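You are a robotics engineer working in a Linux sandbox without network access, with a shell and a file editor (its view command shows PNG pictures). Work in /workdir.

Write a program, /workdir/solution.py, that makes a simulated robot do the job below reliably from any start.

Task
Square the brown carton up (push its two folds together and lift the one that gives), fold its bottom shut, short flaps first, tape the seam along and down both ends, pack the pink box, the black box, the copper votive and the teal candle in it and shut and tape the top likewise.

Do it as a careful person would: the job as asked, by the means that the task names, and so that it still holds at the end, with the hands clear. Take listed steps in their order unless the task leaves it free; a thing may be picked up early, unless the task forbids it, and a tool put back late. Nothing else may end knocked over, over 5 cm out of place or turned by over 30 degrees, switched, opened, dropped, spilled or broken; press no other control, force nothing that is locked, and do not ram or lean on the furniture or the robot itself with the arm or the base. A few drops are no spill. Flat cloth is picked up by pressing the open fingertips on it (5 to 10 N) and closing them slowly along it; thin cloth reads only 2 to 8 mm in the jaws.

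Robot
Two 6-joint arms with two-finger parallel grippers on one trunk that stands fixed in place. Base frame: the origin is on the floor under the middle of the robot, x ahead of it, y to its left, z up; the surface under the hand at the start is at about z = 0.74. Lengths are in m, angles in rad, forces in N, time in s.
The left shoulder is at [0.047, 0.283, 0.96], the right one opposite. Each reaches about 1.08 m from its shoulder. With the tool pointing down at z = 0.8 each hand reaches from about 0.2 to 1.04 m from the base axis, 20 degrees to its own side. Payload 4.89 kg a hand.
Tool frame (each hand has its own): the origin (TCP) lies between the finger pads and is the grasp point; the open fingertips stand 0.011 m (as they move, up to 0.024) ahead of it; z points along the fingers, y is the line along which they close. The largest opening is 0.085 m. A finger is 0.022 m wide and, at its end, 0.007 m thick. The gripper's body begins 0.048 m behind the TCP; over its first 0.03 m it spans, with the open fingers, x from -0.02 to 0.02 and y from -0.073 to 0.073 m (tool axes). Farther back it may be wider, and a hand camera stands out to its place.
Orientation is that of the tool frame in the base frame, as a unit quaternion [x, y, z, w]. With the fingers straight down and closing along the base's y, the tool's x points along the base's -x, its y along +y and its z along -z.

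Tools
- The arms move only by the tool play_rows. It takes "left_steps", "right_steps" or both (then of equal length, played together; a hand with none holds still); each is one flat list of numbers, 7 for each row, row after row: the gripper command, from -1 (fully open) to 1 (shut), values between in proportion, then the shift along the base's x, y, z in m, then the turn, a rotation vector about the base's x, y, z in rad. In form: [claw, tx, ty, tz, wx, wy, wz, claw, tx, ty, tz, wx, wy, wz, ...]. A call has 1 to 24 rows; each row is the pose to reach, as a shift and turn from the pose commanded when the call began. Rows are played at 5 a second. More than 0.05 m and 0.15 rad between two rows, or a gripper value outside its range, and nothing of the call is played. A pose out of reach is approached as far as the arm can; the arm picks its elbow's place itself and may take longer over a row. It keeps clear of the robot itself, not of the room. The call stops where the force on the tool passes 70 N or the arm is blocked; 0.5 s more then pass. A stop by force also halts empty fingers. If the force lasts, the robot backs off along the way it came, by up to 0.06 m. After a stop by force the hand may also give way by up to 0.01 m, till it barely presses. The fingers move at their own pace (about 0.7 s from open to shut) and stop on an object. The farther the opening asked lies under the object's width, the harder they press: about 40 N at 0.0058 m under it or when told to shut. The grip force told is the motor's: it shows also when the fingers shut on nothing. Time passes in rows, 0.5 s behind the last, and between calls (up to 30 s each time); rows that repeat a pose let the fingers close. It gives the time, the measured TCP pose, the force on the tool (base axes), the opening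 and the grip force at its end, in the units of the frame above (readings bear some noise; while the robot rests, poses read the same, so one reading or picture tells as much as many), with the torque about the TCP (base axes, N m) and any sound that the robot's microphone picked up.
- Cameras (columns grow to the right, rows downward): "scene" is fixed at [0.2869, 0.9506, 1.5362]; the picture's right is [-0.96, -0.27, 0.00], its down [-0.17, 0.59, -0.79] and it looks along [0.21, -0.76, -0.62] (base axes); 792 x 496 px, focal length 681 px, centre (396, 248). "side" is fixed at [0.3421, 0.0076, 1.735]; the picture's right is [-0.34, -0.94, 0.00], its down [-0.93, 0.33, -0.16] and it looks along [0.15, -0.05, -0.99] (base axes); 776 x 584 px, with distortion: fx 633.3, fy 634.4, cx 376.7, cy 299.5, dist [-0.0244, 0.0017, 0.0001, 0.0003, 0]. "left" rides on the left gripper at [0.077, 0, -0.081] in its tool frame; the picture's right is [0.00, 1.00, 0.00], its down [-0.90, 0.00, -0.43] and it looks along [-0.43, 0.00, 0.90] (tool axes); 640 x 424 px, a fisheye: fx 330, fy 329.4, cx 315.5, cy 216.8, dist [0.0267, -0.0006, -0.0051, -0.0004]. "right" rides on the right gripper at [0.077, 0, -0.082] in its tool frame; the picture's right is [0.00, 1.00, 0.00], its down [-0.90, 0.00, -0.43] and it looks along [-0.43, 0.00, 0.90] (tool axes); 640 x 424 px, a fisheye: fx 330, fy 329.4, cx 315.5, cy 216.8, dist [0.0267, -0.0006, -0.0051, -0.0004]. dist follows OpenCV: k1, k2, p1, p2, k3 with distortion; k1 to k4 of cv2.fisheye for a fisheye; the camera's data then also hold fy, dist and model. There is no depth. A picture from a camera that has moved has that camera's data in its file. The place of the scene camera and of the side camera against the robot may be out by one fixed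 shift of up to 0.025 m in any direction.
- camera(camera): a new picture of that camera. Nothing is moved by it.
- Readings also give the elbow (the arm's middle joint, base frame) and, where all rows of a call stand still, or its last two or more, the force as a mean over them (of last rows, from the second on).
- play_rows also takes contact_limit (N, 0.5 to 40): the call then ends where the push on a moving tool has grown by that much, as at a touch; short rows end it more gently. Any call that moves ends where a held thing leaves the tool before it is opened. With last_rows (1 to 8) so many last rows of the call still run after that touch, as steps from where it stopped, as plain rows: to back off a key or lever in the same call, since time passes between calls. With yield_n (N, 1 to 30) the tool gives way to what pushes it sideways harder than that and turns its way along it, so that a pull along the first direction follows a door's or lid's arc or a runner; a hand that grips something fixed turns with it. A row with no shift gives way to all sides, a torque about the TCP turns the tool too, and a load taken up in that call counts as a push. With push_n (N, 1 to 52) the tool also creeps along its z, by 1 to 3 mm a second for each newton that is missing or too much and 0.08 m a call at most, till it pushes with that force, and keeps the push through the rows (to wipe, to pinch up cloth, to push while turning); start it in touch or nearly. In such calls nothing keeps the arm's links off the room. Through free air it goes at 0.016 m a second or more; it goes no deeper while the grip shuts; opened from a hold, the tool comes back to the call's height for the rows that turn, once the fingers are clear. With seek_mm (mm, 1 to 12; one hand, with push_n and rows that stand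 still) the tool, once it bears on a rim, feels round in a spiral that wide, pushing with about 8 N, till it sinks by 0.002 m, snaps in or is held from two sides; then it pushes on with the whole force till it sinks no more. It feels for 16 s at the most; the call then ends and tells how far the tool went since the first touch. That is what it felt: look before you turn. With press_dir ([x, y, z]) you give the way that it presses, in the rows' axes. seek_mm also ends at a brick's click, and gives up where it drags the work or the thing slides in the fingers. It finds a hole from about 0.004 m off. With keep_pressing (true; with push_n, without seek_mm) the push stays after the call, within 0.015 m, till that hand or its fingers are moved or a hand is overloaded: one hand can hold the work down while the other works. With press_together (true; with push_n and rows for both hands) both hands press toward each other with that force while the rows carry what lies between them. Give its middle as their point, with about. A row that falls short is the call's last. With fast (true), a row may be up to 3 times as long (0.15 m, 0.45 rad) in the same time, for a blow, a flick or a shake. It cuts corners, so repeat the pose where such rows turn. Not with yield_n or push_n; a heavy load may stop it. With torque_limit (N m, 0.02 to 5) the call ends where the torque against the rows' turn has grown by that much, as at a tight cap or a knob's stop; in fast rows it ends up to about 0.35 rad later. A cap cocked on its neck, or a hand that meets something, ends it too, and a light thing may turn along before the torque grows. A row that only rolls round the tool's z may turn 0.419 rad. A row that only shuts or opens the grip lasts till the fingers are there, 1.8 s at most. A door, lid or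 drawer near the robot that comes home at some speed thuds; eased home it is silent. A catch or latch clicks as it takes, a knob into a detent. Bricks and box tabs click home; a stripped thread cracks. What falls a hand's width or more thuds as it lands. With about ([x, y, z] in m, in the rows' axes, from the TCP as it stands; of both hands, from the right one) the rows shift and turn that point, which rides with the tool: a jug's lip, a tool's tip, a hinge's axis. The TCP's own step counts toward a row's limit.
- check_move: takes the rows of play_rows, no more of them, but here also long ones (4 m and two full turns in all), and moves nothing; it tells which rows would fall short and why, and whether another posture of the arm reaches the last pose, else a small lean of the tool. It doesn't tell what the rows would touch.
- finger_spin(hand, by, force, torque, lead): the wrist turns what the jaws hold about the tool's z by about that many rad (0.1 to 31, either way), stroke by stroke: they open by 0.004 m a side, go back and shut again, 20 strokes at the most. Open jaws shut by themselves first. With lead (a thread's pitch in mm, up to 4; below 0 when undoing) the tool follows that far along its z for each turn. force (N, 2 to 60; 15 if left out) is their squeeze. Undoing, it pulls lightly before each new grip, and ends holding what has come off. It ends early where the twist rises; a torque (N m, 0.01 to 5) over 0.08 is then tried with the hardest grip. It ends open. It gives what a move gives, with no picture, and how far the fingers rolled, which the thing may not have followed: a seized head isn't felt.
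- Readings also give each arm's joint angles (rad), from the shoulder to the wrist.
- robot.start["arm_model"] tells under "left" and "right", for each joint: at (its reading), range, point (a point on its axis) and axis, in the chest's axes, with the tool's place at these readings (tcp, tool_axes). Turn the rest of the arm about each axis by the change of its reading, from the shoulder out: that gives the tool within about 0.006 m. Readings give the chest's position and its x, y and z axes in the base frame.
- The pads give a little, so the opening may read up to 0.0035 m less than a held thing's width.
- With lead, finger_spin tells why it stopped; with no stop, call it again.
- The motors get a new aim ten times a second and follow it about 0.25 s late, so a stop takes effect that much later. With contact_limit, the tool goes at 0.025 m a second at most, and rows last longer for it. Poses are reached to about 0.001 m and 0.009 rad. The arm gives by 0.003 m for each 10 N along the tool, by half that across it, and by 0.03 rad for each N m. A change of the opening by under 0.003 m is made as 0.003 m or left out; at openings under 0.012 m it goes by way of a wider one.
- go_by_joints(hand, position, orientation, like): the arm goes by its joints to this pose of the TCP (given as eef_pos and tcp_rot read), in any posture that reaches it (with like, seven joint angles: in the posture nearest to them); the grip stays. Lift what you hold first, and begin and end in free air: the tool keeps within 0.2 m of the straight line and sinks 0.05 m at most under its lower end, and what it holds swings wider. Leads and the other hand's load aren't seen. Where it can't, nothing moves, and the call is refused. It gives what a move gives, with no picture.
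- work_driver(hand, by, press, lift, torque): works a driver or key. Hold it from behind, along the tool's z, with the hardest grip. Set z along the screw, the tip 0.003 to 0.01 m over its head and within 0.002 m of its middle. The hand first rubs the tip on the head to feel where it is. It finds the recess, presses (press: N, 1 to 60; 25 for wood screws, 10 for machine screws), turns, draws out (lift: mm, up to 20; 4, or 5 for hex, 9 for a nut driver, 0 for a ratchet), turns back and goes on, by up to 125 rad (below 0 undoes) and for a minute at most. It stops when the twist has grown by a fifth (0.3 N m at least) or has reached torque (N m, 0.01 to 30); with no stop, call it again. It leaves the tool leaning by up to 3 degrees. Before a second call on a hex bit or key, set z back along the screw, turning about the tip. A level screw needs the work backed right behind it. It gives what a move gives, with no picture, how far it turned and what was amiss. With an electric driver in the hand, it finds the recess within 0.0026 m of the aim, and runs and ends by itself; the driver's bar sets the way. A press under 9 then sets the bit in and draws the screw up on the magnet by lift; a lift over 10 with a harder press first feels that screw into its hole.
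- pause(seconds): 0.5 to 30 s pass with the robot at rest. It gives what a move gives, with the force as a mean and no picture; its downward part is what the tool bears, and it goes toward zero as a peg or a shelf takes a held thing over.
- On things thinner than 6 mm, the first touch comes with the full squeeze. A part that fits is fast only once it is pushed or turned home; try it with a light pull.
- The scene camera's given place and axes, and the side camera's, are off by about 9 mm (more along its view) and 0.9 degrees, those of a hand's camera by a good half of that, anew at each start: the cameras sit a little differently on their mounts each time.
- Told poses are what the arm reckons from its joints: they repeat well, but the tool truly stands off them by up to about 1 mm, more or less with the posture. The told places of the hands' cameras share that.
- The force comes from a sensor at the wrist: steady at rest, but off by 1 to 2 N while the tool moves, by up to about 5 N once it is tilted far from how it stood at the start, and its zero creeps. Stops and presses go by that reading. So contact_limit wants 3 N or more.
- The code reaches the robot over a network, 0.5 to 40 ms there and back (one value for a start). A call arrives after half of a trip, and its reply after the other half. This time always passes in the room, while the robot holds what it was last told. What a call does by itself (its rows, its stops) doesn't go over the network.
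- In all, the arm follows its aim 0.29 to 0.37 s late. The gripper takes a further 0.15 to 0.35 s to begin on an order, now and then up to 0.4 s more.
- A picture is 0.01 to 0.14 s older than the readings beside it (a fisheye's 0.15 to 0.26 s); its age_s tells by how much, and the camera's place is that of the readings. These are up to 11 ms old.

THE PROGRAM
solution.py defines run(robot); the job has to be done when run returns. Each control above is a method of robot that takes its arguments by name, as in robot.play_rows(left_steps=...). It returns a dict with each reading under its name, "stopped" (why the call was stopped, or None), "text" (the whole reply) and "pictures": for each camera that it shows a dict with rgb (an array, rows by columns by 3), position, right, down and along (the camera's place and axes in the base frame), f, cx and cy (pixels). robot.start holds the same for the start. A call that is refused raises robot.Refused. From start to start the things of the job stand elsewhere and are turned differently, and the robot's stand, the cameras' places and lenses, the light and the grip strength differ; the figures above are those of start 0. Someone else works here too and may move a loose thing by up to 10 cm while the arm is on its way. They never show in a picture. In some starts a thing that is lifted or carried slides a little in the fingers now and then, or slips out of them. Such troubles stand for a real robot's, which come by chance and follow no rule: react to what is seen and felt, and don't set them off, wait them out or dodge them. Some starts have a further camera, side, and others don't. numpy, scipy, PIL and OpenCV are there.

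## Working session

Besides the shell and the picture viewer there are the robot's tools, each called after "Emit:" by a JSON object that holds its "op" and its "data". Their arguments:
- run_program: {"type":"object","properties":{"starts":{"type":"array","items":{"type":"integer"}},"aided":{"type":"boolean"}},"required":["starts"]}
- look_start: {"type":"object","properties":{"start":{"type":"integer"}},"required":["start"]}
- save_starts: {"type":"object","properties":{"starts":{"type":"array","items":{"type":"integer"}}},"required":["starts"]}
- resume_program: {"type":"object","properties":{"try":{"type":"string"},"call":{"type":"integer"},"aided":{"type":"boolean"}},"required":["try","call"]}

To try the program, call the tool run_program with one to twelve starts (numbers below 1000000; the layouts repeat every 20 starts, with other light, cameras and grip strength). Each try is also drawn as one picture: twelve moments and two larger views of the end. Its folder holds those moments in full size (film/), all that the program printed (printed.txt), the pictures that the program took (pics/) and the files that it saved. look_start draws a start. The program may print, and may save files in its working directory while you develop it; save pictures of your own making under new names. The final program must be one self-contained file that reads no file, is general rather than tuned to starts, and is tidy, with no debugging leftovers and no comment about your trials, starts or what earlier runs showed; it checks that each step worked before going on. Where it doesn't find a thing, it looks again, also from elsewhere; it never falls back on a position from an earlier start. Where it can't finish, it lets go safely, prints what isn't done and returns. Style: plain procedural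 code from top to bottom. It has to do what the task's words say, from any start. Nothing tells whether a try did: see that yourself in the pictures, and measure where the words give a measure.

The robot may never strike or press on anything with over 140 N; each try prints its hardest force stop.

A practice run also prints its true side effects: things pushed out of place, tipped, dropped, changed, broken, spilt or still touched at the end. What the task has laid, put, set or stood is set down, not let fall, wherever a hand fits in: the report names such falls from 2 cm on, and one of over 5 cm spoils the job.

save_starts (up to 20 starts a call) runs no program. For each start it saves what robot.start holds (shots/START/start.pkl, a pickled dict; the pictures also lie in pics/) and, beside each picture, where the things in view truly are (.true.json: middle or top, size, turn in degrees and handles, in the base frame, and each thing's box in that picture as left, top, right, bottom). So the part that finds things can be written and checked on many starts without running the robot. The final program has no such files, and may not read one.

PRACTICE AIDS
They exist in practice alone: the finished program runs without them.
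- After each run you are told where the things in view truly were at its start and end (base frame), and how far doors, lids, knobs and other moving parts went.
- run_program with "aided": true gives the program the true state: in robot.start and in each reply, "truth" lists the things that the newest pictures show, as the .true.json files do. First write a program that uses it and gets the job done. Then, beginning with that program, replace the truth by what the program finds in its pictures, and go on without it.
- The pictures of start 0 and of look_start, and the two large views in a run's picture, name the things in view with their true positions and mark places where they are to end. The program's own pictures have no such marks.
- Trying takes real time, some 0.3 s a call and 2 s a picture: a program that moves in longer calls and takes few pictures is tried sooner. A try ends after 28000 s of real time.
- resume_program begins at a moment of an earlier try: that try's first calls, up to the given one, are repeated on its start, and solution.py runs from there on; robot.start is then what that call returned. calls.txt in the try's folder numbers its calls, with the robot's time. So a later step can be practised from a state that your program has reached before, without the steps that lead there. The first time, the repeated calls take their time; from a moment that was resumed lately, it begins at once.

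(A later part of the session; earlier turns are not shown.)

```bash
cd /workdir && cat src/p7_job.py src/p9_run.py src/x_dev.py
```

```text
# ---------------------------------------------------------------- feeling the way

NOTHING = np.zeros((0, 4))


def both(frame, path):
    """The left and the right hand's poses along a path of pairs in this frame."""
    return [[frame @ pair[i] for pair in path] for i in (0, 1)]


def nudged(hand, way):
    return shift(way) @ W['aim'][hand]


def bear(hand, way, wanted, tare, most=0.008, stiffness=2500):
    """Move a hand along way till it presses with about the wanted force. Returns how far that was."""
    gone = 0
    for _ in range(6):
        missing = wanted + (force(hand) - tare) @ way
        step = np.clip(np.clip(missing / stiffness, -0.003, 5 / stiffness), -most - gone, most - gone)
        if abs(missing) < 1 or abs(step) < 0.0003:
            break
        must(move(**{hand: nudged(hand, step * way)}, hold=2), 'pressing')
        gone += step
    return gone


def withdraw(*hands, height=0.1):
    """Draw hands back along their fingers and up."""
    back = {hand: W['aim'][hand] @ up(-0.04) for hand in hands}
    must(move(**{hand: [T, up(height - 0.04) @ T] for hand, T in back.items()}, step=0.03), 'withdrawing')


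# ---------------------------------------------------------------- the goods

def holds_good():
    return W['reply']['right_finger_force'] > 3


def pick_up(name):
    """Lift a good with the right hand. Returns the frame that it was gripped in."""
    width = GOODS[name][2]
    for _ in range(6):
        frame, free = choose_grasp(name)
        trace('grasp', name, frame, free)
        travel(right=up(0.09) @ frame @ good_grip(name), right_gap=width + 0.016)
        if not still_there(name, ['right']):
            continue
        frame = W['things'][name] @ turn(Z, min((0, 180) if GOODS[name][1] else range(0, 360, 15),
                                                key=lambda spin: abs(wrap(heading(W['things'][name]) + spin - heading(frame)))))
        hand = frame @ good_grip(name)
        move(right=up(0.055) @ hand, hold=1)
        if not move(right=hand, contact_limit=7):
            grip(right=width - 0.003)
            if holds_good():
                W['load']['right'] = carried(inv(good_grip(name)), np.c_[np.concatenate(good_shape(name)[:1]) * (1, 1, 0.2), np.full(len(good_shape(name)[0]), 0.012)])
                if not move(right=up(0.12) @ hand, step=0.02, hold=1) and holds_good():
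                    return frame
                del W['load']['right']
        grip(right=width + 0.016)
        must(move(right=up(0.12) @ hand), 'leaving the ' + name)
    raise Stuck('the %s could not be picked up' % name)


def put_down(name, target, height):
    """Take the held good to that height over the target and set it down. Returns whether it got there."""
    hand = target @ good_grip(name)
    try:
        travel(right=up(height) @ hand, but=[name])
    except Stuck:
        if holds_good():
            raise
    if holds_good():
        stop = move(right=up(-0.006) @ hand, contact_limit=5)
        trace('set down', stop, W['at']['right'][2, 3] - hand[2, 3])
    there = holds_good()
    del W['load']['right']
    grip(right=GOODS[name][2] + 0.008)
    if there:
        back = W['aim']['right'] @ up(-0.04)
        must(move(right=[back, up(height - 0.04) @ back], step=0.025, hold=2), 'leaving the ' + name)
    return there


def set_aside(name):
    for _ in range(4):
        frame = pick_up(name)
        spot = choose_parking(name, frame)
        trace('parking', name, spot)
        if put_down(name, spot, 0.1):
            place_thing(name, spot)
            return
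        if not seek(name):
            break
    raise Stuck('the %s could not be put aside' % name)


# ---------------------------------------------------------------- squaring the carton up

def make_room():
    """Choose where to work, and move the goods that are in the way there. Returns where to square the carton up."""
    W['station'], W['spread'], work = choose_station()
    taken = goods_near(work, 0.012)
    place, near, more = choose_opening_place(W['things']['flat'], W['station'], taken)
    W['work'] = np.r_[work, more]
    trace('station', W['station'], W['spread'], 'place', place, taken, near)
    waiting = [name for name, in_way in zip(GOODS, taken | near) if in_way]
    if waiting:
        travel(left=vantage('left', W['things']['flat'][:3, 3] + 0.2 * Y, 0.42, -15))
    while waiting:
        name = max(waiting, key=lambda name: choose_grasp(name)[1])
        set_aside(name)
        waiting.remove(name)
    return place


def slide_flat(place):
    """Press on the flat carton with both hands and slide it there."""
    travel(*[W['things']['flat'] @ T for T in slide_pair(0.07)], left_gap=0, right_gap=0)
    if not still_there('flat', HANDS):
        return False
    flat = W['things']['flat']
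    must(move(*both(flat, [slide_pair(0.03)]), hold=2), 'coming down on the carton')
    tares = {hand: force(hand) for hand in HANDS}
    must(move(*both(flat, [slide_pair(0.009)]), step=0.008, hold=2), 'pressing on the carton')
    for hand in HANDS:
        bear(hand, -Z, 7, tares[hand], 0.005)
    pressing = [inv(flat) @ W['aim'][hand] for hand in HANDS]
    must(move(*[[blend(flat, place, share) @ T for share in np.linspace(0.2, 1, 5)] for T in pressing], step=0.008, hold=1), 'sliding the carton')
    place_thing('flat', place)
    must(move(*both(place, [slide_pair(0.07)]), step=0.02), 'leaving the carton')
    return True


def bend_walls(flat, most):
    """From the flat carton's folds, raise the upper fold and bend the walls over to the angle most."""
    def arc(angles, squeezes):
        return both(flat, [squaring_pair(*at) for at in zip(angles, squeezes)])

    must(move(*arc([2], [-0.005]), step=0.02, hold=2), 'going to the folds')
    tare = force('left')
    must(move(*arc([2], [0.0088]), step=0.003, hold=1), 'pushing the folds together')
    must(move(*arc([5, 8, 11, 14], [0.0088] * 4), step=0.015, hold=2), 'lifting the fold')
    if (force('left') - tare) @ flat[:3, 1] < 10:
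        return False
    angles = np.arange(18, 101, 4.1)
    must(move(*arc(angles, np.interp(angles, (14, 30, 45), (0.0088, 0.0007, 0))), step=0.015, hold=1), 'raising the fold')
    away = nudged('left', 0.04 * flat[:3, 1])
    must(move(left=[away, shift(0.08 * flat[:3, 1] + 0.15 * Z) @ away]), 'leaving the fold')
    angles = np.r_[np.linspace(104, most, 12), most, most, np.linspace(most, 70, 12)]
    must(move(right=arc(angles, 0 * angles)[1], step=0.025), 'bending the walls over')
    return True


def square_up():
    place = make_room()
    for _ in range(7):
        flat = W['things']['flat']
        if norm(flat[:3, 3] - place[:3, 3]) > 0.008 or abs(heading(flat) - heading(place)) > 2.5:
            if not slide_flat(place):
                place = make_room()
                continue
        travel(*[W['things']['flat'] @ up(0.06) @ T for T in squaring_pair(2, -0.005)], left_gap=0.05, right_gap=0.05)
        if not still_there('flat', HANDS):
            place = make_room()
            continue
        flat = W['things']['flat']
        if norm(flat[:3, 3] - place[:3, 3]) > 0.008 or abs(heading(flat) - heading(place)) > 2.5:
            continue
        bent = bend_walls(flat, 142)
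        if bent:
            place_carton('lying', flat @ SQUARED)
        must(move(**{hand: nudged(hand, 0.01 * SIDE[hand] * flat[:3, 1] + 0.07 * Z) for hand in HANDS}), 'leaving the folds')
        if bent and see_carton('lying'):
            return
        if not seek('flat'):
            break
    raise Stuck('the carton did not square up')


# ---------------------------------------------------------------- turning the carton

def carry_carton(path):
    """Both hands take the carton along a path of pairs. Returns whether they kept it."""
    W['load'] = dict.fromkeys(HANDS, NOTHING)
    stop = move(*zip(*path[:-1]), step=0.022) or move(*path[-1], step=0.012, hold=2)
    W['load'] = {}
    return not stop


def stand_on_end():
    for _ in range(4):
        lying = W['things']['carton']
        slant = max(SLANTS, key=lambda slant: min(upend_room(lying, W['station'], slant, obstacles('carton'))[0], 0.02))
        frames = upend_frames(lying, up(0.001) @ W['station'])
        travel(*[frames[0] @ T for T in pinch_pair(slant, 0.08)], left_gap=0.03, right_gap=0.03)
        if not move(*[frames[0] @ T for T in pinch_pair(slant)], contact_limit=8):
            grip(left=0, right=0)
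            if min(map(opening, HANDS)) > 0.0008 and carry_carton([[frame @ T for T in pinch_pair(slant)] for frame in frames[1:]]):
                place_carton('sleeve', W['station'])
        grip(left=0.03, right=0.03)
        must(move(*[W['aim'][hand] @ up(-0.07) for hand in HANDS], step=0.025), 'leaving the flaps')
        state = see_carton('sleeve', 'lying')
        if state == 'sleeve':
            return
        if state is None:
            break
    raise Stuck('the carton could not be stood on end')


def turn_over():
    states = ('bottom shut', 'on end', 'open')
    k = 0
    for _ in range(6):
        start = W['things']['carton']
        hover, near, tight = (tumble_path(k, start, up(0.001) @ W['station'], W['spread'], gap)[0] for gap in (0.03, 0.012, -0.002))
        travel(*[up(0.06) @ T for T in hover[0]], left_gap=0.06, right_gap=0.06)
        must(move(*near[0], step=0.02, hold=2), 'going to the walls')
        tares = {hand: force(hand) for hand in HANDS}
        must(move(*tight[0], step=0.005, hold=2), 'squeezing the walls')
        squeeze = np.mean([(force(hand) - tares[hand]) @ start[:3, 1] * SIDE[hand] for hand in HANDS])
        trace('squeeze', squeeze)
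        if carry_carton(tight[1:]):
            place_carton(states[k + 1], W['station'])
        across = unit(W['aim']['left'][:3, 3] - W['aim']['right'][:3, 3])
        must(move(*[[nudged(hand, SIDE[hand] * out * across + height * Z) for out, height in ((0.01, 0), (0.03, 0), (0.05, 0.08))] for hand in HANDS],
                  step=0.02), 'leaving the walls')
        state = see_carton(*states[k:k + 2])
        if state is None:
            break
        k = states.index(state)
        if k == 2:
            return
    raise Stuck('the carton could not be turned over')


# ---------------------------------------------------------------- shutting and taping

def fold_flaps(hinge):
    """Fold the short flaps, then the long ones; the right hand ends holding all of them down."""
    frame = W['things']['carton']
    splay = max(0, -W['bends'].min())
    short, left, right = short_flaps_path(hinge, splay), left_flap_path(hinge, splay), right_flap_path(hinge, splay)
    straddle = [frame @ T for T in straddle_path(hinge)]
    travel(*[frame @ T for T in short[0]], left_gap=0, right_gap=0)
    must(move(*both(frame, short[1:2]), step=0.025), 'going to the short flaps')
    must(move(*both(frame, short[2:]), step=0.01, hold=2), 'folding the short flaps')
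    must(move(right=[frame @ short[i][1] for i in (-3, -5)], step=0.02), 'leaving the near flap')
    W['grip']['right'] = WIDE
    must(move(right=[up(0.02) @ W['aim']['right'], up(0.02) @ straddle[0], straddle[0]], step=0.02, hold=2), 'opening over the near flap')
    must(move(right=straddle[1:], step=0.01, hold=2), 'holding the short flaps')
    must(move(left=nudged('left', 0.04 * frame[:3, 0] + 0.07 * Z)), 'leaving the far flap')
    travel(left=frame @ left[0])
    must(move(left=frame @ left[1], step=0.025, hold=2), 'going to the left flap')
    tare = force('left')
    must(move(left=[frame @ T for T in left[2:] + [up(-0.006) @ left[-1]]], step=0.01, hold=2), 'folding the left flap')
    must(move(right=nudged('right', 0.11 * Z), step=0.03, hold=2), 'leaving the short flaps')
    bear('left', -Z, 20, tare)
    travel(right=frame @ right[0], right_gap=0.06)
    must(move(right=frame @ right[1], step=0.025), 'going to the right flap')
    must(move(right=[frame @ T for T in right[2:] + [up(-0.006) @ right[-1]]], step=0.01, hold=2), 'folding the right flap')
    must(move(left=nudged('left', 0.05 * frame[:3, 1] + 0.08 * Z), step=0.03, hold=2), 'leaving the left flap')
    state = 'bottom shut' if hinge == BOTTOM_UP else 'top shut'
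    place_carton(state, frame)
    see_carton(state, hands=['left'])


# An opening at which the gun's handle is held but can pivot, till its tail rests against the hand.
LOOSE = 0.0195


def gun_slant(gun):
    """The steepest slant of the hand, up to the one that the gun hangs at, with which it reaches the handle."""
    def free(slant):
        poses = [gun_grip(slant), gun_grip(slant) @ up(-0.06), up(0.05) @ gun_grip(slant) @ up(-0.06), up(0.17) @ gun_grip(slant)]
        return least_room(gun[None], [leg(poses, gaps=(0.06, 0))], obstacles('gun'))[0]

    return max(range(36, -5, -5), key=lambda slant: min(free(slant), 0.015))


def holds_gun():
    return 0.015 < opening('left') < 0.03


def fetch_gun():
    for _ in range(6):
        slant = gun_slant(W['things']['gun'])
        trace('gun slant', slant)
        travel(left=up(0.05) @ W['things']['gun'] @ gun_grip(slant) @ up(-0.06), left_gap=0.06)
        if not still_there('gun', ['left']):
            continue
        hand = W['things']['gun'] @ gun_grip(slant)
        move(left=hand @ up(-0.045), hold=1)
        if not move(left=hand, contact_limit=7):
            grip(left=LOOSE)
            if holds_gun():
                W['load']['left'] = gun_load(GUN_LEAN)
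                if not move(left=up(0.17) @ hand, step=0.015, hold=2) and not grip(left=0) and holds_gun():
                    W['gun home'] = W['things']['gun']
                    del W['blocks']['gun']
                    return
                del W['load']['left']
        grip(left=0.06)
        withdraw('left')
    raise Stuck('the tape gun could not be picked up')


def return_gun():
    home = W['gun home']
    hand = home @ gun_grip(gun_slant(home))
    travel(left=up(0.17) @ hand)
    must(move(left=up(0.02) @ hand, step=0.015, hold=2), 'lowering the tape gun')
    move(left=up(-0.002) @ hand, contact_limit=8)
    del W['load']['left']
    grip(left=0.06)
    withdraw('left')
    place_thing('gun', home)


def lay_tape(hinge):
    """Roll the tape up the near end, along the seam and down the far end, and cut it."""
    frame = W['things']['carton']
    ahead = frame[:3, 0]

    def roll(*points, step=0.008):
        must(move(left=[frame @ taping_pose(hinge, *point) for point in points], step=step, hold=2), 'taping')

    travel(left=frame @ taping_pose(hinge, -0.16, -0.03, 15))
    roll((-0.135, -0.047, 15), step=0.015)
    tare = force('left')
    roll((-0.118, -0.047, 15), step=0.005)
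    near = -0.118 + bear('left', ahead, 6, tare, 0.016, 800)
    roll((near, 0.002, 15), (near - 0.002, 0.012, 12), (near + 0.003, 0.018, 8), (near + 0.014, 0.018, 4), (near + 0.018, 0.014, 0), step=0.005)
    top = 0.014 - bear('left', -Z, 8, tare)
    roll((-0.07, top, -3), (-0.04, top, -5))
    top -= bear('left', -Z, 8, tare, 0.003)
    lifted = nudged('right', 0.04 * Z)
    must(move(right=[lifted, shift(-0.11 * frame[:3, 1]) @ lifted]), 'leaving the seam')
    W['grip']['right'] = 0
    must(move(right=up(0.03) @ frame @ side_hold(hinge), hold=2), 'going to the side')
    must(move(right=frame @ side_hold(hinge), step=0.008, hold=2), 'holding the carton')
    for x, pitch in ((-0.04, -5), (0.02, -5), (0.06, -20), (0.09, -50)):
        roll((x, top, pitch))
        top -= bear('left', -Z, 7, tare, 0.003)
    far = near + 0.229
    roll((far - 0.01, top, -50), (far + 0.001, top, -50), (far + 0.006, top - 0.008, -50), (far + 0.003, top - 0.016, -50), (far + 0.001, top - 0.023, -50), step=0.005)
    far += 0.001 - bear('left', -ahead, 4.5, tare, 0.006)
    roll((far, top - 0.062, -50))
    trace('near, top, far', near, top, far)
    W['heard'] = []
    for pitch in (-42, -37, -32, -27):
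        roll((far + 0.0005 * max(pitch + 40, 0), top - 0.062, pitch))
        if 'snap' in ' '.join(W['heard']):
            break
    roll((far + 0.03, top - 0.045, pitch), (far + 0.06, top + 0.03, pitch), step=0.015)
    withdraw('right')


def shut_and_tape(hinge):
    fold_flaps(hinge)
    fetch_gun()
    lay_tape(hinge)
    return_gun()


# ---------------------------------------------------------------- packing

def splay_flaps():
    frame = W['things']['carton']
    for out in (X, Y):
        path = splay_path(out)
        travel(*[frame @ T for T in path[0]], left_gap=0, right_gap=0)
        must(move(*both(frame, path[1:2]), step=0.02), 'going between the flaps')
        must(move(*both(frame, path[2:]), step=0.01, hold=2), 'bending the flaps out')
        must(move(*both(frame, path[4:1:-2] + path[:1]), step=0.02), 'leaving the flaps')
    place_carton('splayed', frame)
    if not see_carton('splayed'):
        raise Stuck('the open carton is not to be found')


def pack(name):
    for _ in range(4):
        pick_up(name)
        if put_down(name, W['things']['carton'] @ packed_pose(name), 0.21):
            del W['blocks'][name]
            look('right')
            return
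        if not seek(name):
            break
    raise Stuck('the %s could not be packed' % name)


def pack_goods():
    frame = W['things']['carton']
    others = [up(height) @ frame @ packed_pose(name) @ good_grip(name) for name in GOODS for height in (0, 0.21)]
    travel(left=vantage('left', apply(frame, 0.1 * Z), 0.45, -15, others))
    for name in GOODS:
        pack(name)
    if not see_carton('splayed'):
        raise Stuck('the packed carton is not to be found')


STEPS = [('survey', survey), ('square', square_up), ('upend', stand_on_end),
         ('fold', lambda: fold_flaps(BOTTOM_UP)), ('gun', fetch_gun), ('tape', lambda: lay_tape(BOTTOM_UP)), ('return', lambda: (return_gun(), see_carton('bottom shut'))),
         ('flip', turn_over), ('splay', splay_flaps), ('pack', pack_goods),
         ('fold', lambda: fold_flaps(UPRIGHT)), ('gun', fetch_gun), ('tape', lambda: lay_tape(UPRIGHT)), ('return', lambda: (return_gun(), see_carton('top shut')))]

import pickle, copy, traceback, time as _time
DEV = dict(log=open('log.txt', 'w'), pics=[], states={}, truth={})
np.set_printoptions(suppress=True, precision=3, linewidth=200)


def trace(*a):
    def f(x):
        if np.shape(x) == (4, 4):
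            return '(%.3f %.3f %.3f | %.1f)' % (*x[:3, 3], heading(x))
        return np.round(x * 1.0, 3) if isinstance(x, (float, np.ndarray, np.floating)) else x
    print('%6.1f' % W['reply']['time'], *[f(x) for x in a], file=DEV['log'], flush=True)


def snapshot(name):
    DEV['states'][name] = copy.deepcopy({k: v for k, v in W.items() if k != 'robot'})
    pickle.dump(DEV['states'], open('state.pkl', 'wb'))


class Proxy:
    def __init__(self, robot):
        self.r, self.start, self.Refused = robot, robot.start, robot.Refused

    def __getattr__(self, name):
        def call(**k):
            r = getattr(self.r, name)(**k)
            if name == 'camera':
                p = r['pictures'][k['camera']]
                t = r.get('truth') or []
                t = {x['name']: x for x in (t['things'] if isinstance(t, dict) else t)}
                DEV['truth'].update(t)
                DEV['pics'].append(dict({a: b for a, b in p.items() if a != 'rgb'}, hand=k['camera'], at=dict(W['at']), truth=t, t=W['reply']['time'],
                                        reply=W['reply'], askew=W['askew'], things=dict(W['things']), blocks=dict(W['blocks'])))
                pickle.dump(DEV['pics'], open('views.pkl', 'wb'))
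                c = t.get('brown carton')
                g = t.get('red tape gun')
                if g and 'left' in W['load'] and len(W['load']) == 1:
                    G = inv(W['at']['left'] @ inv(gun_grip(GUN_LEAN)))
                    m = apply(G, g['centre']) - 0.029 * Z
                    d = m + 0.029 * Z - apply(G, g['handles'][0])
                    trace('gun off', (m * 1000).round(), 'twist %.1f lean %.1f' % (np.degrees(np.arctan2(d[2], d[0])), np.degrees(np.arctan2(d[1], d[0])) - 10.8), W['reply']['left_ft_torque'])
                if c:
                    trace('  pic', len(DEV['pics']) - 1, k['camera'], 'TRUE', c['centre'], c.get('yaw'), c.get('tilt'),
                          ' '.join('%s=%d' % (''.join(w[0] for w in n.split()[2:]), x['now']) for n, x in sorted(t.items()) if 'now' in x and 'carton' in n))
                else:
                    trace('  pic', len(DEV['pics']) - 1, k['camera'])
            else:
                extra = ' | '.join(l for l in r['text'].split('\n') if not l.startswith(('left_', 'right_', 'time', 'chest', 'left joints', 'right joints')))
                print('%6.1f' % r['time'], '   .', *['%s%s F%s o%.0f' % (h[0], np.round(vec(r[h + '_eef_pos']) * 1000).astype(int).tolist(), r[h + '_contact_force'], r[h + '_opening'] * 1000) + ('g%.0f' % r[h + '_finger_force'] if r[h + '_finger_force'] > 2 and r[h + '_opening'] > .001 else '')
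                                                 for h in HANDS], extra[:230], file=DEV['log'], flush=True)
                if DEV.get('spy'):
                    note(r)
                    self.camera(camera='scene')
            return r
        return call


def run(robot):
    if not STATE:
        start_up(Proxy(robot))
    else:
        W['robot'] = Proxy(robot)
        W.update(pickle.loads(__import__('zlib').decompress(__import__('base64').b64decode(STATE))))
    for i, (what, step) in list(enumerate(STEPS))[FIRST:LAST]:
        snapshot(i)
        DEV['spy'] = i in SPY
        trace('=====', i, what)
        try:
            step()
        except Exception as why:
            print('FAILED', i, what, repr(why)[:200], 't=%.0f' % W['reply']['time'])
            trace(traceback.format_exc())
            break
    else:
        snapshot(i + 1)
        print('done', i, 't=%.0f' % W['reply']['time'])
    W['robot'].camera(camera='scene')
```

```bash
cd /workdir && cat src/p3_fit.py src/p5_find.py
```

```text
# ---------------------------------------------------------------- finding things by their outlines

def ramp(value, low, high):
    return np.clip((value - low) / (high - low), 0, 1)


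def printed(light):
    """How much fine bright print there is about each pixel."""
    light = np.nan_to_num(light)
    return cv2.blur(cv2.morphologyEx(light, cv2.MORPH_TOPHAT, np.ones((5, 5))), (11, 11))


# How much a pixel looks like each kind of thing, from its log red/green, log blue/green and log brightness.
TONES = {
    'card': lambda r, b, l: ramp(r - b, 0.08, 0.38) * ramp(-b - 0.5 * r, -0.06, 0.03),
    'tape': lambda r, b, l: ramp(r - b, 0.55, 0.8) * ramp(-b, 0.3, 0.45),
    'red': lambda r, b, l: ramp(r + 0.6 * b, 0.1, 0.55) * ramp(b, 0.3, 0.1),
    'pink': lambda r, b, l: ramp(r + b, 0.03, 0.13) * ramp(b, -0.03, 0.02) * ramp(l, -0.6, -0.3),
    'teal': lambda r, b, l: ramp(-r, 0.08, 0.38) * ramp(b, 0.2, 0.1),
    'black': lambda r, b, l: np.maximum(ramp(-l, 0.15, 0.65), ramp(printed(l), 0.03, 0.1)) * ramp(np.abs(r + b / 2), 0.15, 0.07),
    'copper': lambda r, b, l: ramp(r, 0.05, 0.25) * ramp(r + b, -0.04, 0.06) * ramp(b, 0.03, -0.02) * ramp(r, 0.8, 0.65),
    'grey': lambda r, b, l: ramp(np.hypot(r, b), 0.2, 0.08) * ramp(l, -0.7, -0.35),
    'paper': lambda r, b, l: ramp(l, 0.0, 0.25) * ramp(r - b, 0.02, 0.07) * ramp(r - b, 0.33, 0.22),
    'any': lambda r, b, l: np.dstack([2.5 * r, 2.5 * b, l]),
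}


def tone(view, kind):
    if kind not in view:
        red, green, blue = np.moveaxis(np.log(view['colours']), -1, 0)
        view[kind] = TONES[kind](red - green, blue - green, green).astype(np.float32)
    return view[kind]


def contrast(inner, outer, kind):
    return np.tanh(2 * norm(inner - outer, axis=-1)) if kind == 'any' else inner - outer


def rectangle(x0, x1, y0, y1, z):
    return vec((x0, y0, z), (x1, y0, z), (x1, y1, z), (x0, y1, z))


def disc(x, y, radius, z):
    angles = np.arange(0, 360, 15)
    return np.c_[x + radius * cos(angles), y + radius * sin(angles), np.full(24, z)]


def prism(top, depth):
    """The faces of a solid that reaches this far down from its top face."""
    return [top] + [vec(a, b, b - depth * Z, a - depth * Z) for a, b in zip(top, np.roll(top, -1, 0))]


def outline(faces):
    """Points along the faces' edges, as weights on the faces' corners; and for each its edge's way and outward way."""
    corners = np.concatenate(faces)
    spacing = np.ptp(corners, axis=0).max() / 24
    weights, ways, outs, first = [], [], [], 0
    for face in faces:
        for i, (a, b) in enumerate(zip(face, np.roll(face, -1, 0))):
            count, way, radial = int(norm(b - a) / spacing) + 1, unit(b - a), a - face.mean(0)
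            row = np.zeros((count, len(corners)))
            row[:, first + (i + 1) % len(face)] = (np.arange(count) + 0.5) / count
            row[:, first + i] = 1 - row.sum(1)
            weights.append(row)
            ways += [way] * count
            outs += [unit(radial - way * (radial @ way))] * count
        first += len(face)
    return np.concatenate(weights), vec(ways), vec(outs)


def silhouette(view, faces):
    filled = np.zeros(view['raw'].shape[:2], np.uint8)
    for face in faces:
        border = np.linspace(face, np.roll(face, -1, 0), 6, axis=1).reshape(-1, 3)
        cv2.fillPoly(filled, [np.round(project(view, border) * 16).astype(np.int32)], 1, shift=4)
    return filled


def cover(views, faces):
    """The views without what these faces fill."""
    return [dict({key: value for key, value in view.items() if key not in TONES},
                 colours=np.where(silhouette(view, faces)[..., None], np.float32('nan'), view['colours'])) for view in views]


def rim(view, faces, points, ways, outs):
    """The points' pixels and outward normals, and which of them lie on the solid's silhouette."""
    pixels = project(view, points)
    normals = unit(project(view, points + 0.001 * ways) - pixels)[:, ::-1] * [1, -1]
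    normals *= np.sign(np.sum(normals * (project(view, points + 0.001 * outs) - pixels), 1))[:, None]
    beyond = sample(silhouette(view, faces).astype(np.float32), pixels[:, None] + normals[:, None] * [[2.5], [4.5]])
    return pixels, normals, beyond.max(1) < 0.5


def grid(x, y, half_x, half_y, step):
    """Points on the table's plane round x, y."""
    xs, ys = (middle + step * np.arange(-round(half / step), round(half / step) + 1) for middle, half in ((x, half_x), (y, half_y)))
    return np.stack(np.meshgrid(xs, ys, [TABLE]), -1).reshape(-1, 3)


def search(faces, kind, views, places, yaws, inset, near=None):
    """The x, y and yaw at which the shape is most plainly of its kind inside and not outside, and its score.

    A solid is judged by the silhouette that it shows at the pose near; flat faces need no such pose."""
    weights, ways, outs = outline(faces)
    points = weights @ np.concatenate(faces)
    places = places[:, None]
    picks = [np.arange(len(points)) for _ in views]
    if near is not None:
        placed = [apply(near, face) for face in faces]
        picks = [np.flatnonzero(rim(view, placed, apply(near, points), ways @ near[:3, :3].T, outs @ near[:3, :3].T)[2]) for view in views]

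    def score(origins, axes, most):
        total, count = np.zeros(len(origins)), np.zeros(len(origins))
        for view, pick in zip(views, picks):
            pick = pick[np.linspace(0, len(pick) - 1, min(most, len(pick))).astype(int)]
            if len(pick):
                inner, outer = (sample(tone(view, kind), project(view, origins + (points + s * inset * outs)[pick] @ axes)) for s in (-1, 1))
                steps = contrast(inner, outer, kind)
                total += np.nansum(steps, 1)
                count += np.isfinite(steps).sum(1) + 0.1 * len(pick)
        return total / np.maximum(count, 1)

    turns = np.stack([turn(Z, yaw)[:3, :3].T for yaw in yaws])
    rough = np.stack([score(places, axes, 12) for axes in turns])
    which_yaw, which_place = np.unravel_index(np.argsort(-rough, axis=None)[:400], rough.shape)
    fine = score(places[which_place], turns[which_yaw], 100)
    best = fine.argmax()
    return vec(*places[which_place[best], 0, :2], yaws[which_yaw[best]]), fine[best]


def fit(shape, kind, views, start, trust=(), reaches=(10, 6, 3, 3), frame=flat_pose):
    """Move a shape (x, y, yaw, then the shape's own values, each known to about trust) onto its edges in the views.

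    Returns the values, and the share of its visible outline that then lies on an edge."""
    def faces_at(values):
        return [apply(frame(*values[:3]), face) for face in shape(*values[3:])]

    values = vec(start)
    scale = vec(0.05, 0.05, 30, *trust)
    for reach in reaches:
        faces = faces_at(values)
        weights, ways, outs = outline(faces)
        offsets = np.arange(-reach - 1.5, reach + 1.6, 0.5)
        middles, edges, visible = offsets[3:-3], [], 0
        for view in views:
            pixels, normals, outside = rim(view, faces, weights @ np.concatenate(faces), ways, outs)
            profile = sample(tone(view, kind), pixels[:, None] + offsets[:, None] * normals[:, None])
            drop = contrast(profile[:, :-6], profile[:, 6:], kind)
            if kind == 'any':
                outside |= weights[:, :len(faces[0])].any(1)
            outside &= np.isfinite(drop).all(1)
            drop = np.nan_to_num(drop).clip(0)
            peak = middles[(drop * (1 - 0.4 * np.abs(middles) / reach)).argmax(1)]
            drop = drop ** 2 * (np.abs(middles - peak[:, None]) < 2.1)
            found = pixels + normals * (drop @ middles / (drop.sum(1) + 1e-9))[:, None]
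            good = outside & (drop.max(1) > 0.06)
            edges.append((view, weights[good], found[good], normals[good]))
            visible += outside.sum()

        def misses(trial):
            corners = np.concatenate(faces_at(trial))
            return np.concatenate([np.sum((project(view, w @ corners) - found) * normals, 1) for view, w, found, normals in edges]
                                  + [(trial - start) / scale])

        values = least_squares(misses, values, x_scale=scale, loss='cauchy', f_scale=reach / 4, max_nfev=12).x
    return values, (np.abs(misses(values)[:-len(values)]) < 1.8).sum() / (visible + 5)


# ---------------------------------------------------------------- the things

# Half the carton's length and width between its walls' middles, the flaps' length, and the height of the
# long flaps' hinges when it stands on its open top flaps and when it stands on its shut bottom.
LONG, SHORT, FLAP, BOTTOM_UP, UPRIGHT = 0.107, 0.082, 0.081, 0.182, 0.105
LYING = pose((0.1315, 0, 0.0837), np.c_[Y, -Z, -X])

# name: (tone, length (0 if round), width, height)
GOODS = {'pink box': ('pink', 0.09, 0.048, 0.046), 'black box': ('black', 0.08, 0.045, 0.034),
         'copper votive': ('copper', 0, 0.05, 0.062), 'teal candle': ('teal', 0, 0.048, 0.066)}


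def flat_shape():
    return (prism(rectangle(-0.1315, 0.1315, -0.182, 0.022, 0.012), 0.009) + prism(rectangle(-0.1315, 0.1315, 0, 0.182, 0.0035), 0.0035)
            + [rectangle(-0.128, 0.128, 0.02, 0.182, 0.009), rectangle(-0.05, 0.05, -0.186, 0.186, 0.008)])


def carton_shape(hinge, shear, *bends):
    """The set-up carton with its upper flaps (far, left, near, right) bent inward by so many degrees."""
    skew = np.eye(3)
    skew[1, 0] = np.tan(np.radians(shear))
    faces = []
    for out, bend in zip((X, Y, -X, -Y), bends):
        along = np.cross(Z, out)
        half, width, top = (LONG, SHORT, hinge - 0.0035) if out[0] else (SHORT, LONG, hinge)
        crease, way = out * (half + 0.001) + top * Z, FLAP * (Z * cos(bend) - out * sin(bend))
        faces.append(vec([crease + s * (width + 0.001) * along - z * Z for s, z in ((-1, 0), (1, 0), (1, top), (-1, top))]) @ skew)
        faces.append(vec([crease + s * (width - 0.005) * along + k * way for s, k in ((-1, 0), (1, 0), (1, 1), (-1, 1))]) @ skew)
    return faces


def good_shape(name):
    _, length, width, height = GOODS[name]
    if length:
        return prism(rectangle(-length / 2, length / 2, -width / 2, width / 2, height), height)
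    return prism(disc(0, 0, width / 2, height), 0.01)


def gun_shape():
    return [disc(0.037, 0.0095, 0.0385, 0.054)] + prism(rectangle(-0.1535, -0.027, -0.029, -0.007, 0.041), 0.024)


def leaflet_shape():
    return [vec((-0.0965, -0.21, 0.002), (0.0965, -0.21, 0.265), (0.0965, 0.21, 0.265), (-0.0965, 0.21, 0.002))]


def table_shape():
    return [rectangle(0, 0.6, 0, 0.9, 0)]


def hull(T, points):
    """An obstacle, as the planes round these points of frame T."""
    return np.unique(ConvexHull(apply(T, points)).equations.round(6), axis=0)


def place_thing(name, T):
    """Note where a thing is, and the room that it takes."""
    W['things'][name] = T
    if name in GOODS:
        top = good_shape(name)[0] if GOODS[name][1] else disc(0, 0, GOODS[name][2] * 0.53, GOODS[name][3])[::3]
        W['blocks'][name] = hull(T, np.r_[top, top * (1, 1, 0)])
    elif name == 'gun':
        rim = (-0.155, -0.031), (-0.155, -0.005), (0.02, 0.066), (0.06, 0.066), (0.1, 0.03), (0.158, -0.04), (0.15, -0.067)
        W['blocks'][name] = hull(T, [(x, y, z) for x, y in rim for z in (0, 0.058)])
    elif name == 'leaflet':
        W['blocks'][name] = hull(T, np.r_[rectangle(-0.1, 0.1, -0.212, 0.212, 0), rectangle(0.09, 0.1, -0.212, 0.212, 0.268)])
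    elif name == 'table':
        W['blocks']['lamp beside it'] = block(T @ shift(0.455, -0.28, -0.7), (0.05, 0.34, 1.0))
        W['blocks']['its far end'] = hull(T, np.r_[rectangle(0, 0.6, 0.86, 1.7, 0), rectangle(0, 0.6, 1.15, 1.7, 0.35)])
    elif name == 'flat':
        W['blocks']['carton'] = block(T, (0.263, 0.372, 0.013))


# ---------------------------------------------------------------- finding the things

# For each hand's camera: where it is, the spot of the table that it looks at, and the side of its picture's foot.
SURVEY = [(((0.38, 0.35, 1.3), (0.62, 0.35), 0), ((0.32, -0.18, 1.3), (0.55, -0.15), 0)),
          (((0.55, 0.24, 1.26), (0.6, -0.1), -75), ((0.5, -0.25, 1.36), (0.6, -0.42), -70)),
          (((0.55, 0.42, 1.28), (0.65, 0.55), 70), ((0.55, -0.14, 1.26), (0.6, 0.18), 75)),
          (((0.56, 0.25, 1.23), (0.56, 0.2), 0), ((0.54, -0.14, 1.23), (0.54, -0.12), 0))]

# name: tone, shape, the faces to search by, step, yaws, inset, and the least score and share of outline that will do
SOUGHT = {
    'flat': ('card', flat_shape, [rectangle(-0.131, 0.131, -0.183, 0.183, 0.008)], 0.02, range(-88, 89, 8), 0.015, 0.45, 0.6),
    'table': ('grey', table_shape, table_shape(), 0.02, range(-60, 31, 5), 0.02, 0.15, 0.25),
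    'leaflet': ('paper', leaflet_shape, leaflet_shape(), 0.02, range(-66, 37, 6), 0.012, 0.1, 0.3),
    'gun': ('red', gun_shape, gun_shape()[:2], 0.012, range(-120, 121, 10), 0.009, 0.35, 0.55),
}


def values_of(T):
    return vec(T[0, 3], T[1, 3], heading(T))


def table_places(step, near=None):
    """Places to search: all over the table, or round a pose."""
    places = grid(0.6, 0.1, 0.6, 0.7, step) if near is None else grid(*near[:2, 3], 0.13, 0.13, step)
    if 'table' not in W['things']:
        return places
    local = apply(inv(W['things']['table']), places)
    return places[(local[:, :2] > 0).all(1) & (local[:, :2] < (0.62, 1.1)).all(1)]


def find(name, views, near=None):
    """The pose of a thing in these views, sought everywhere or round near; None if it is not to be seen."""
    if name in GOODS:
        return find_good(name, views, near)
    kind, shape, faces, step, yaws, inset, least_score, least_share = SOUGHT[name]
    places = table_places(step, near)
    if name == 'table':
        places = grid(0.32, -0.25, 0.28, 0.26, step)
        views = cover(views, [apply(W['things']['flat'], rectangle(-0.15, 0.15, -0.2, 0.2, 0.005))])
    guess, score = search(faces, kind, views, places, yaws, inset)
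    values, share = fit(shape, kind, views, guess)
    trace(name, values, score, share)
    return flat_pose(*values) if score > least_score and share > least_share else None


def find_good(name, views, near):
    kind, length, _, _ = GOODS[name]
    faces = good_shape(name)
    places = table_places(0.01, near)
    if 'leaflet' in W['things']:
        views = cover(views, [apply(W['things']['leaflet'], face) for face in leaflet_shape()])
    spots = np.c_[places + 0.005 * Z, np.full(len(places), 0.01)][:, None]
    places = places[ball_gap(spots, [W['blocks'][other] for other in ('carton', 'gun', 'leaflet') if other in W['blocks']]) > 0]
    best, merit = None, 0
    for _ in range(3):
        guess, score = search(faces[:1], kind, views, places, range(0, 180, 15) if length else [0], 0.009)
        yaws = guess[2] + np.arange(-24, 25, 6) if length else [0]
        start, _ = search(faces[:1], 'any', views, grid(*guess[:2], 0.024, 0.024, 0.004), yaws, 0.003)
        values, share = fit(lambda: faces, 'any', views, start, reaches=(3, 3))
        trace(name, values, score, share)
        if share > 0.65 and score > 0.12 and share + score > merit:
            best, merit = flat_pose(values[0], values[1], values[2] if length else 0), share + score
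        if merit > 1.2 or score < 0.12:
            break
        places = places[norm(places[:, :2] - guess[:2], axis=1) > 0.03]
    return best


# state: the carton's own frame in its frame on the table, its upper hinges' height, its upper flaps' bend and how sure that is
STATES = {'lying': (LYING, BOTTOM_UP, 0, 3), 'sleeve': (np.eye(4), BOTTOM_UP, 0, 8), 'bottom shut': (np.eye(4), BOTTOM_UP, 90, 0.5),
          'on end': (TUMBLES[1], BOTTOM_UP, 90, 0.5), 'open': (np.eye(4), UPRIGHT, 0, 8), 'splayed': (np.eye(4), UPRIGHT, -22, 8),
          'top shut': (np.eye(4), UPRIGHT, 90, 0.5)}


def carton_faces(state, shear, *bends):
    return [apply(STATES[state][0], face) for face in carton_shape(STATES[state][1], shear, *bends)]


def find_carton(state, views):
    """The share of the carton's outline that is seen if it is in this state, and its x, y, yaw, shear and bends."""
    near = W['things']['carton']
    usual, trust = [0] + [STATES[state][2]] * 4, [5] + [STATES[state][3]] * 4
    guess, score = search(carton_faces(state, *usual), 'card', views, grid(*near[:2, 3], 0.144, 0.144, 0.012),
                          heading(near) + np.arange(-48, 49, 6), 0.01, near)
    values, share = fit(lambda *own: carton_faces(state, *own), 'card', views, (*guess, *usual), trust, (14, 10, 6, 3, 3))
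    trace(state, values, score, share)
    return share, values


def place_carton(state, T, *own):
    own = own or [0] + [STATES[state][2]] * 4
    W['things']['carton'], W['shear'], W['bends'] = T, own[0], vec(own[1:])
    W['blocks']['carton'] = hull(T, np.concatenate(carton_faces(state, *own)))


def vantage(hand, target, distance, swing=0, other=None):
    """A pose with room from which the hand's camera looks down at the target, from its own side if it can.

    The other hand is at the poses other meanwhile, if they are given."""
    wanted = SIDE[hand] * (125 + swing)
    options = sorted(itertools.product(range(0, 360, 15), (50, 60, 70, 80), (1, 1.2)),
                     key=lambda o: abs(wrap(o[0] - wanted)) + 1.5 * abs(o[1] - 58) + 100 * o[2])
    poses = vec([viewpoint(hand, target + scale * distance * vec(cos(around) * cos(high), sin(around) * cos(high), sin(high)),
                           target, -vec(cos(around), sin(around), 0)) for around, high, scale in options])
    q = {hand: solve_joints(hand, poses)[:, None]}
    if other is not None:
        second = HANDS[hand == 'left']
        q[second] = solve_joints(second, np.reshape(other, (1, -1, 4, 4)))
    free = room(q, obstacles(), dict.fromkeys(HANDS, WIDE), W['load'], only=hand).min(1)
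    if free.max() < 0:
        raise Stuck('no place to look from')
    return poses[np.argmax(free >= min(0.04, free.max()))]


def inspect(target, distance, swing, hands=HANDS):
    """Pictures of a spot from these hands."""
    poses = {hand: W['aim'][hand] for hand in HANDS if hand not in hands}
    for hand in hands:
        poses[hand] = vantage(hand, target, distance, swing, poses.get(HANDS[hand == 'left']))
    travel(**{hand: poses[hand] for hand in hands})
    return [look(hand) for hand in hands]


def see_carton(*states, hands=HANDS):
    """Look at the carton, from elsewhere if need be; note where it is and return which of these states it is in."""
    middle = apply(W['things']['carton'], 0.1 * Z)
    for distance, swing in ((0.42, 0), (0.5, 35), (0.55, -30)):
        views = inspect(middle, distance, swing, hands)
        if len(hands) == 1:
            views += inspect(middle, distance, swing - 55, hands)
        share, values, state = max(((*find_carton(state, views), state) for state in states), key=lambda found: found[0])
        if share > 0.5:
            place_carton(state, flat_pose(*values[:3]), *values[3:])
            return state
    return None


def seek(name, hands=HANDS):
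    """Look for a thing that is not where it was: round that place, then from farther off and everywhere."""
    last = W['things'][name]
    for distance, swing, near in ((0.36, 0, last), (0.45, 40, None), (0.55, -30, None)):
        found = find(name, inspect(last[:3, 3], distance, swing, hands), near)
        if found is not None:
            place_thing(name, found)
            return True
    return False


def still_there(name, hands):
    """Take a last look from where the hands hover; if the thing has been moved, find it again."""
    last = W['things'][name]
    found = find(name, [look(hand) for hand in hands], last)
    if found is None:
        if not seek(name, hands):
            raise Stuck('the %s is not to be found' % name)
        return False
    place_thing(name, found)
    return norm(found[:3, 3] - last[:3, 3]) < 0.015 and abs(wrap(heading(found) - heading(last), 180)) < 10


def survey():
    must(move(*[up(max(0, 1.13 - W['aim'][hand][2, 3])) @ W['aim'][hand] for hand in HANDS]), 'raising the hands')
    W['blocks']['unknown'] = block(shift(0.9, 0, 0), (1.3, 2, 1.05))
    views = []
    for aside in (0, 0.06, -0.05):
        for pair in SURVEY:
            travel(*[viewpoint(hand, vec(eye) + aside * X, (*spot, TABLE), vec(cos(foot), sin(foot), 0))
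                     for hand, (eye, spot, foot) in zip(HANDS, pair)])
            views += [look(hand) for hand in HANDS]
        calibrate(views)
        W['things'] = {}
        for name in (*SOUGHT, *GOODS):
            found = find(name, views)
            if found is None:
                break
            place_thing(name, found)
        else:
            del W['blocks']['unknown']
            W['gun home'] = W['things']['gun']
            return
    raise Stuck('not found: ' + name)
```

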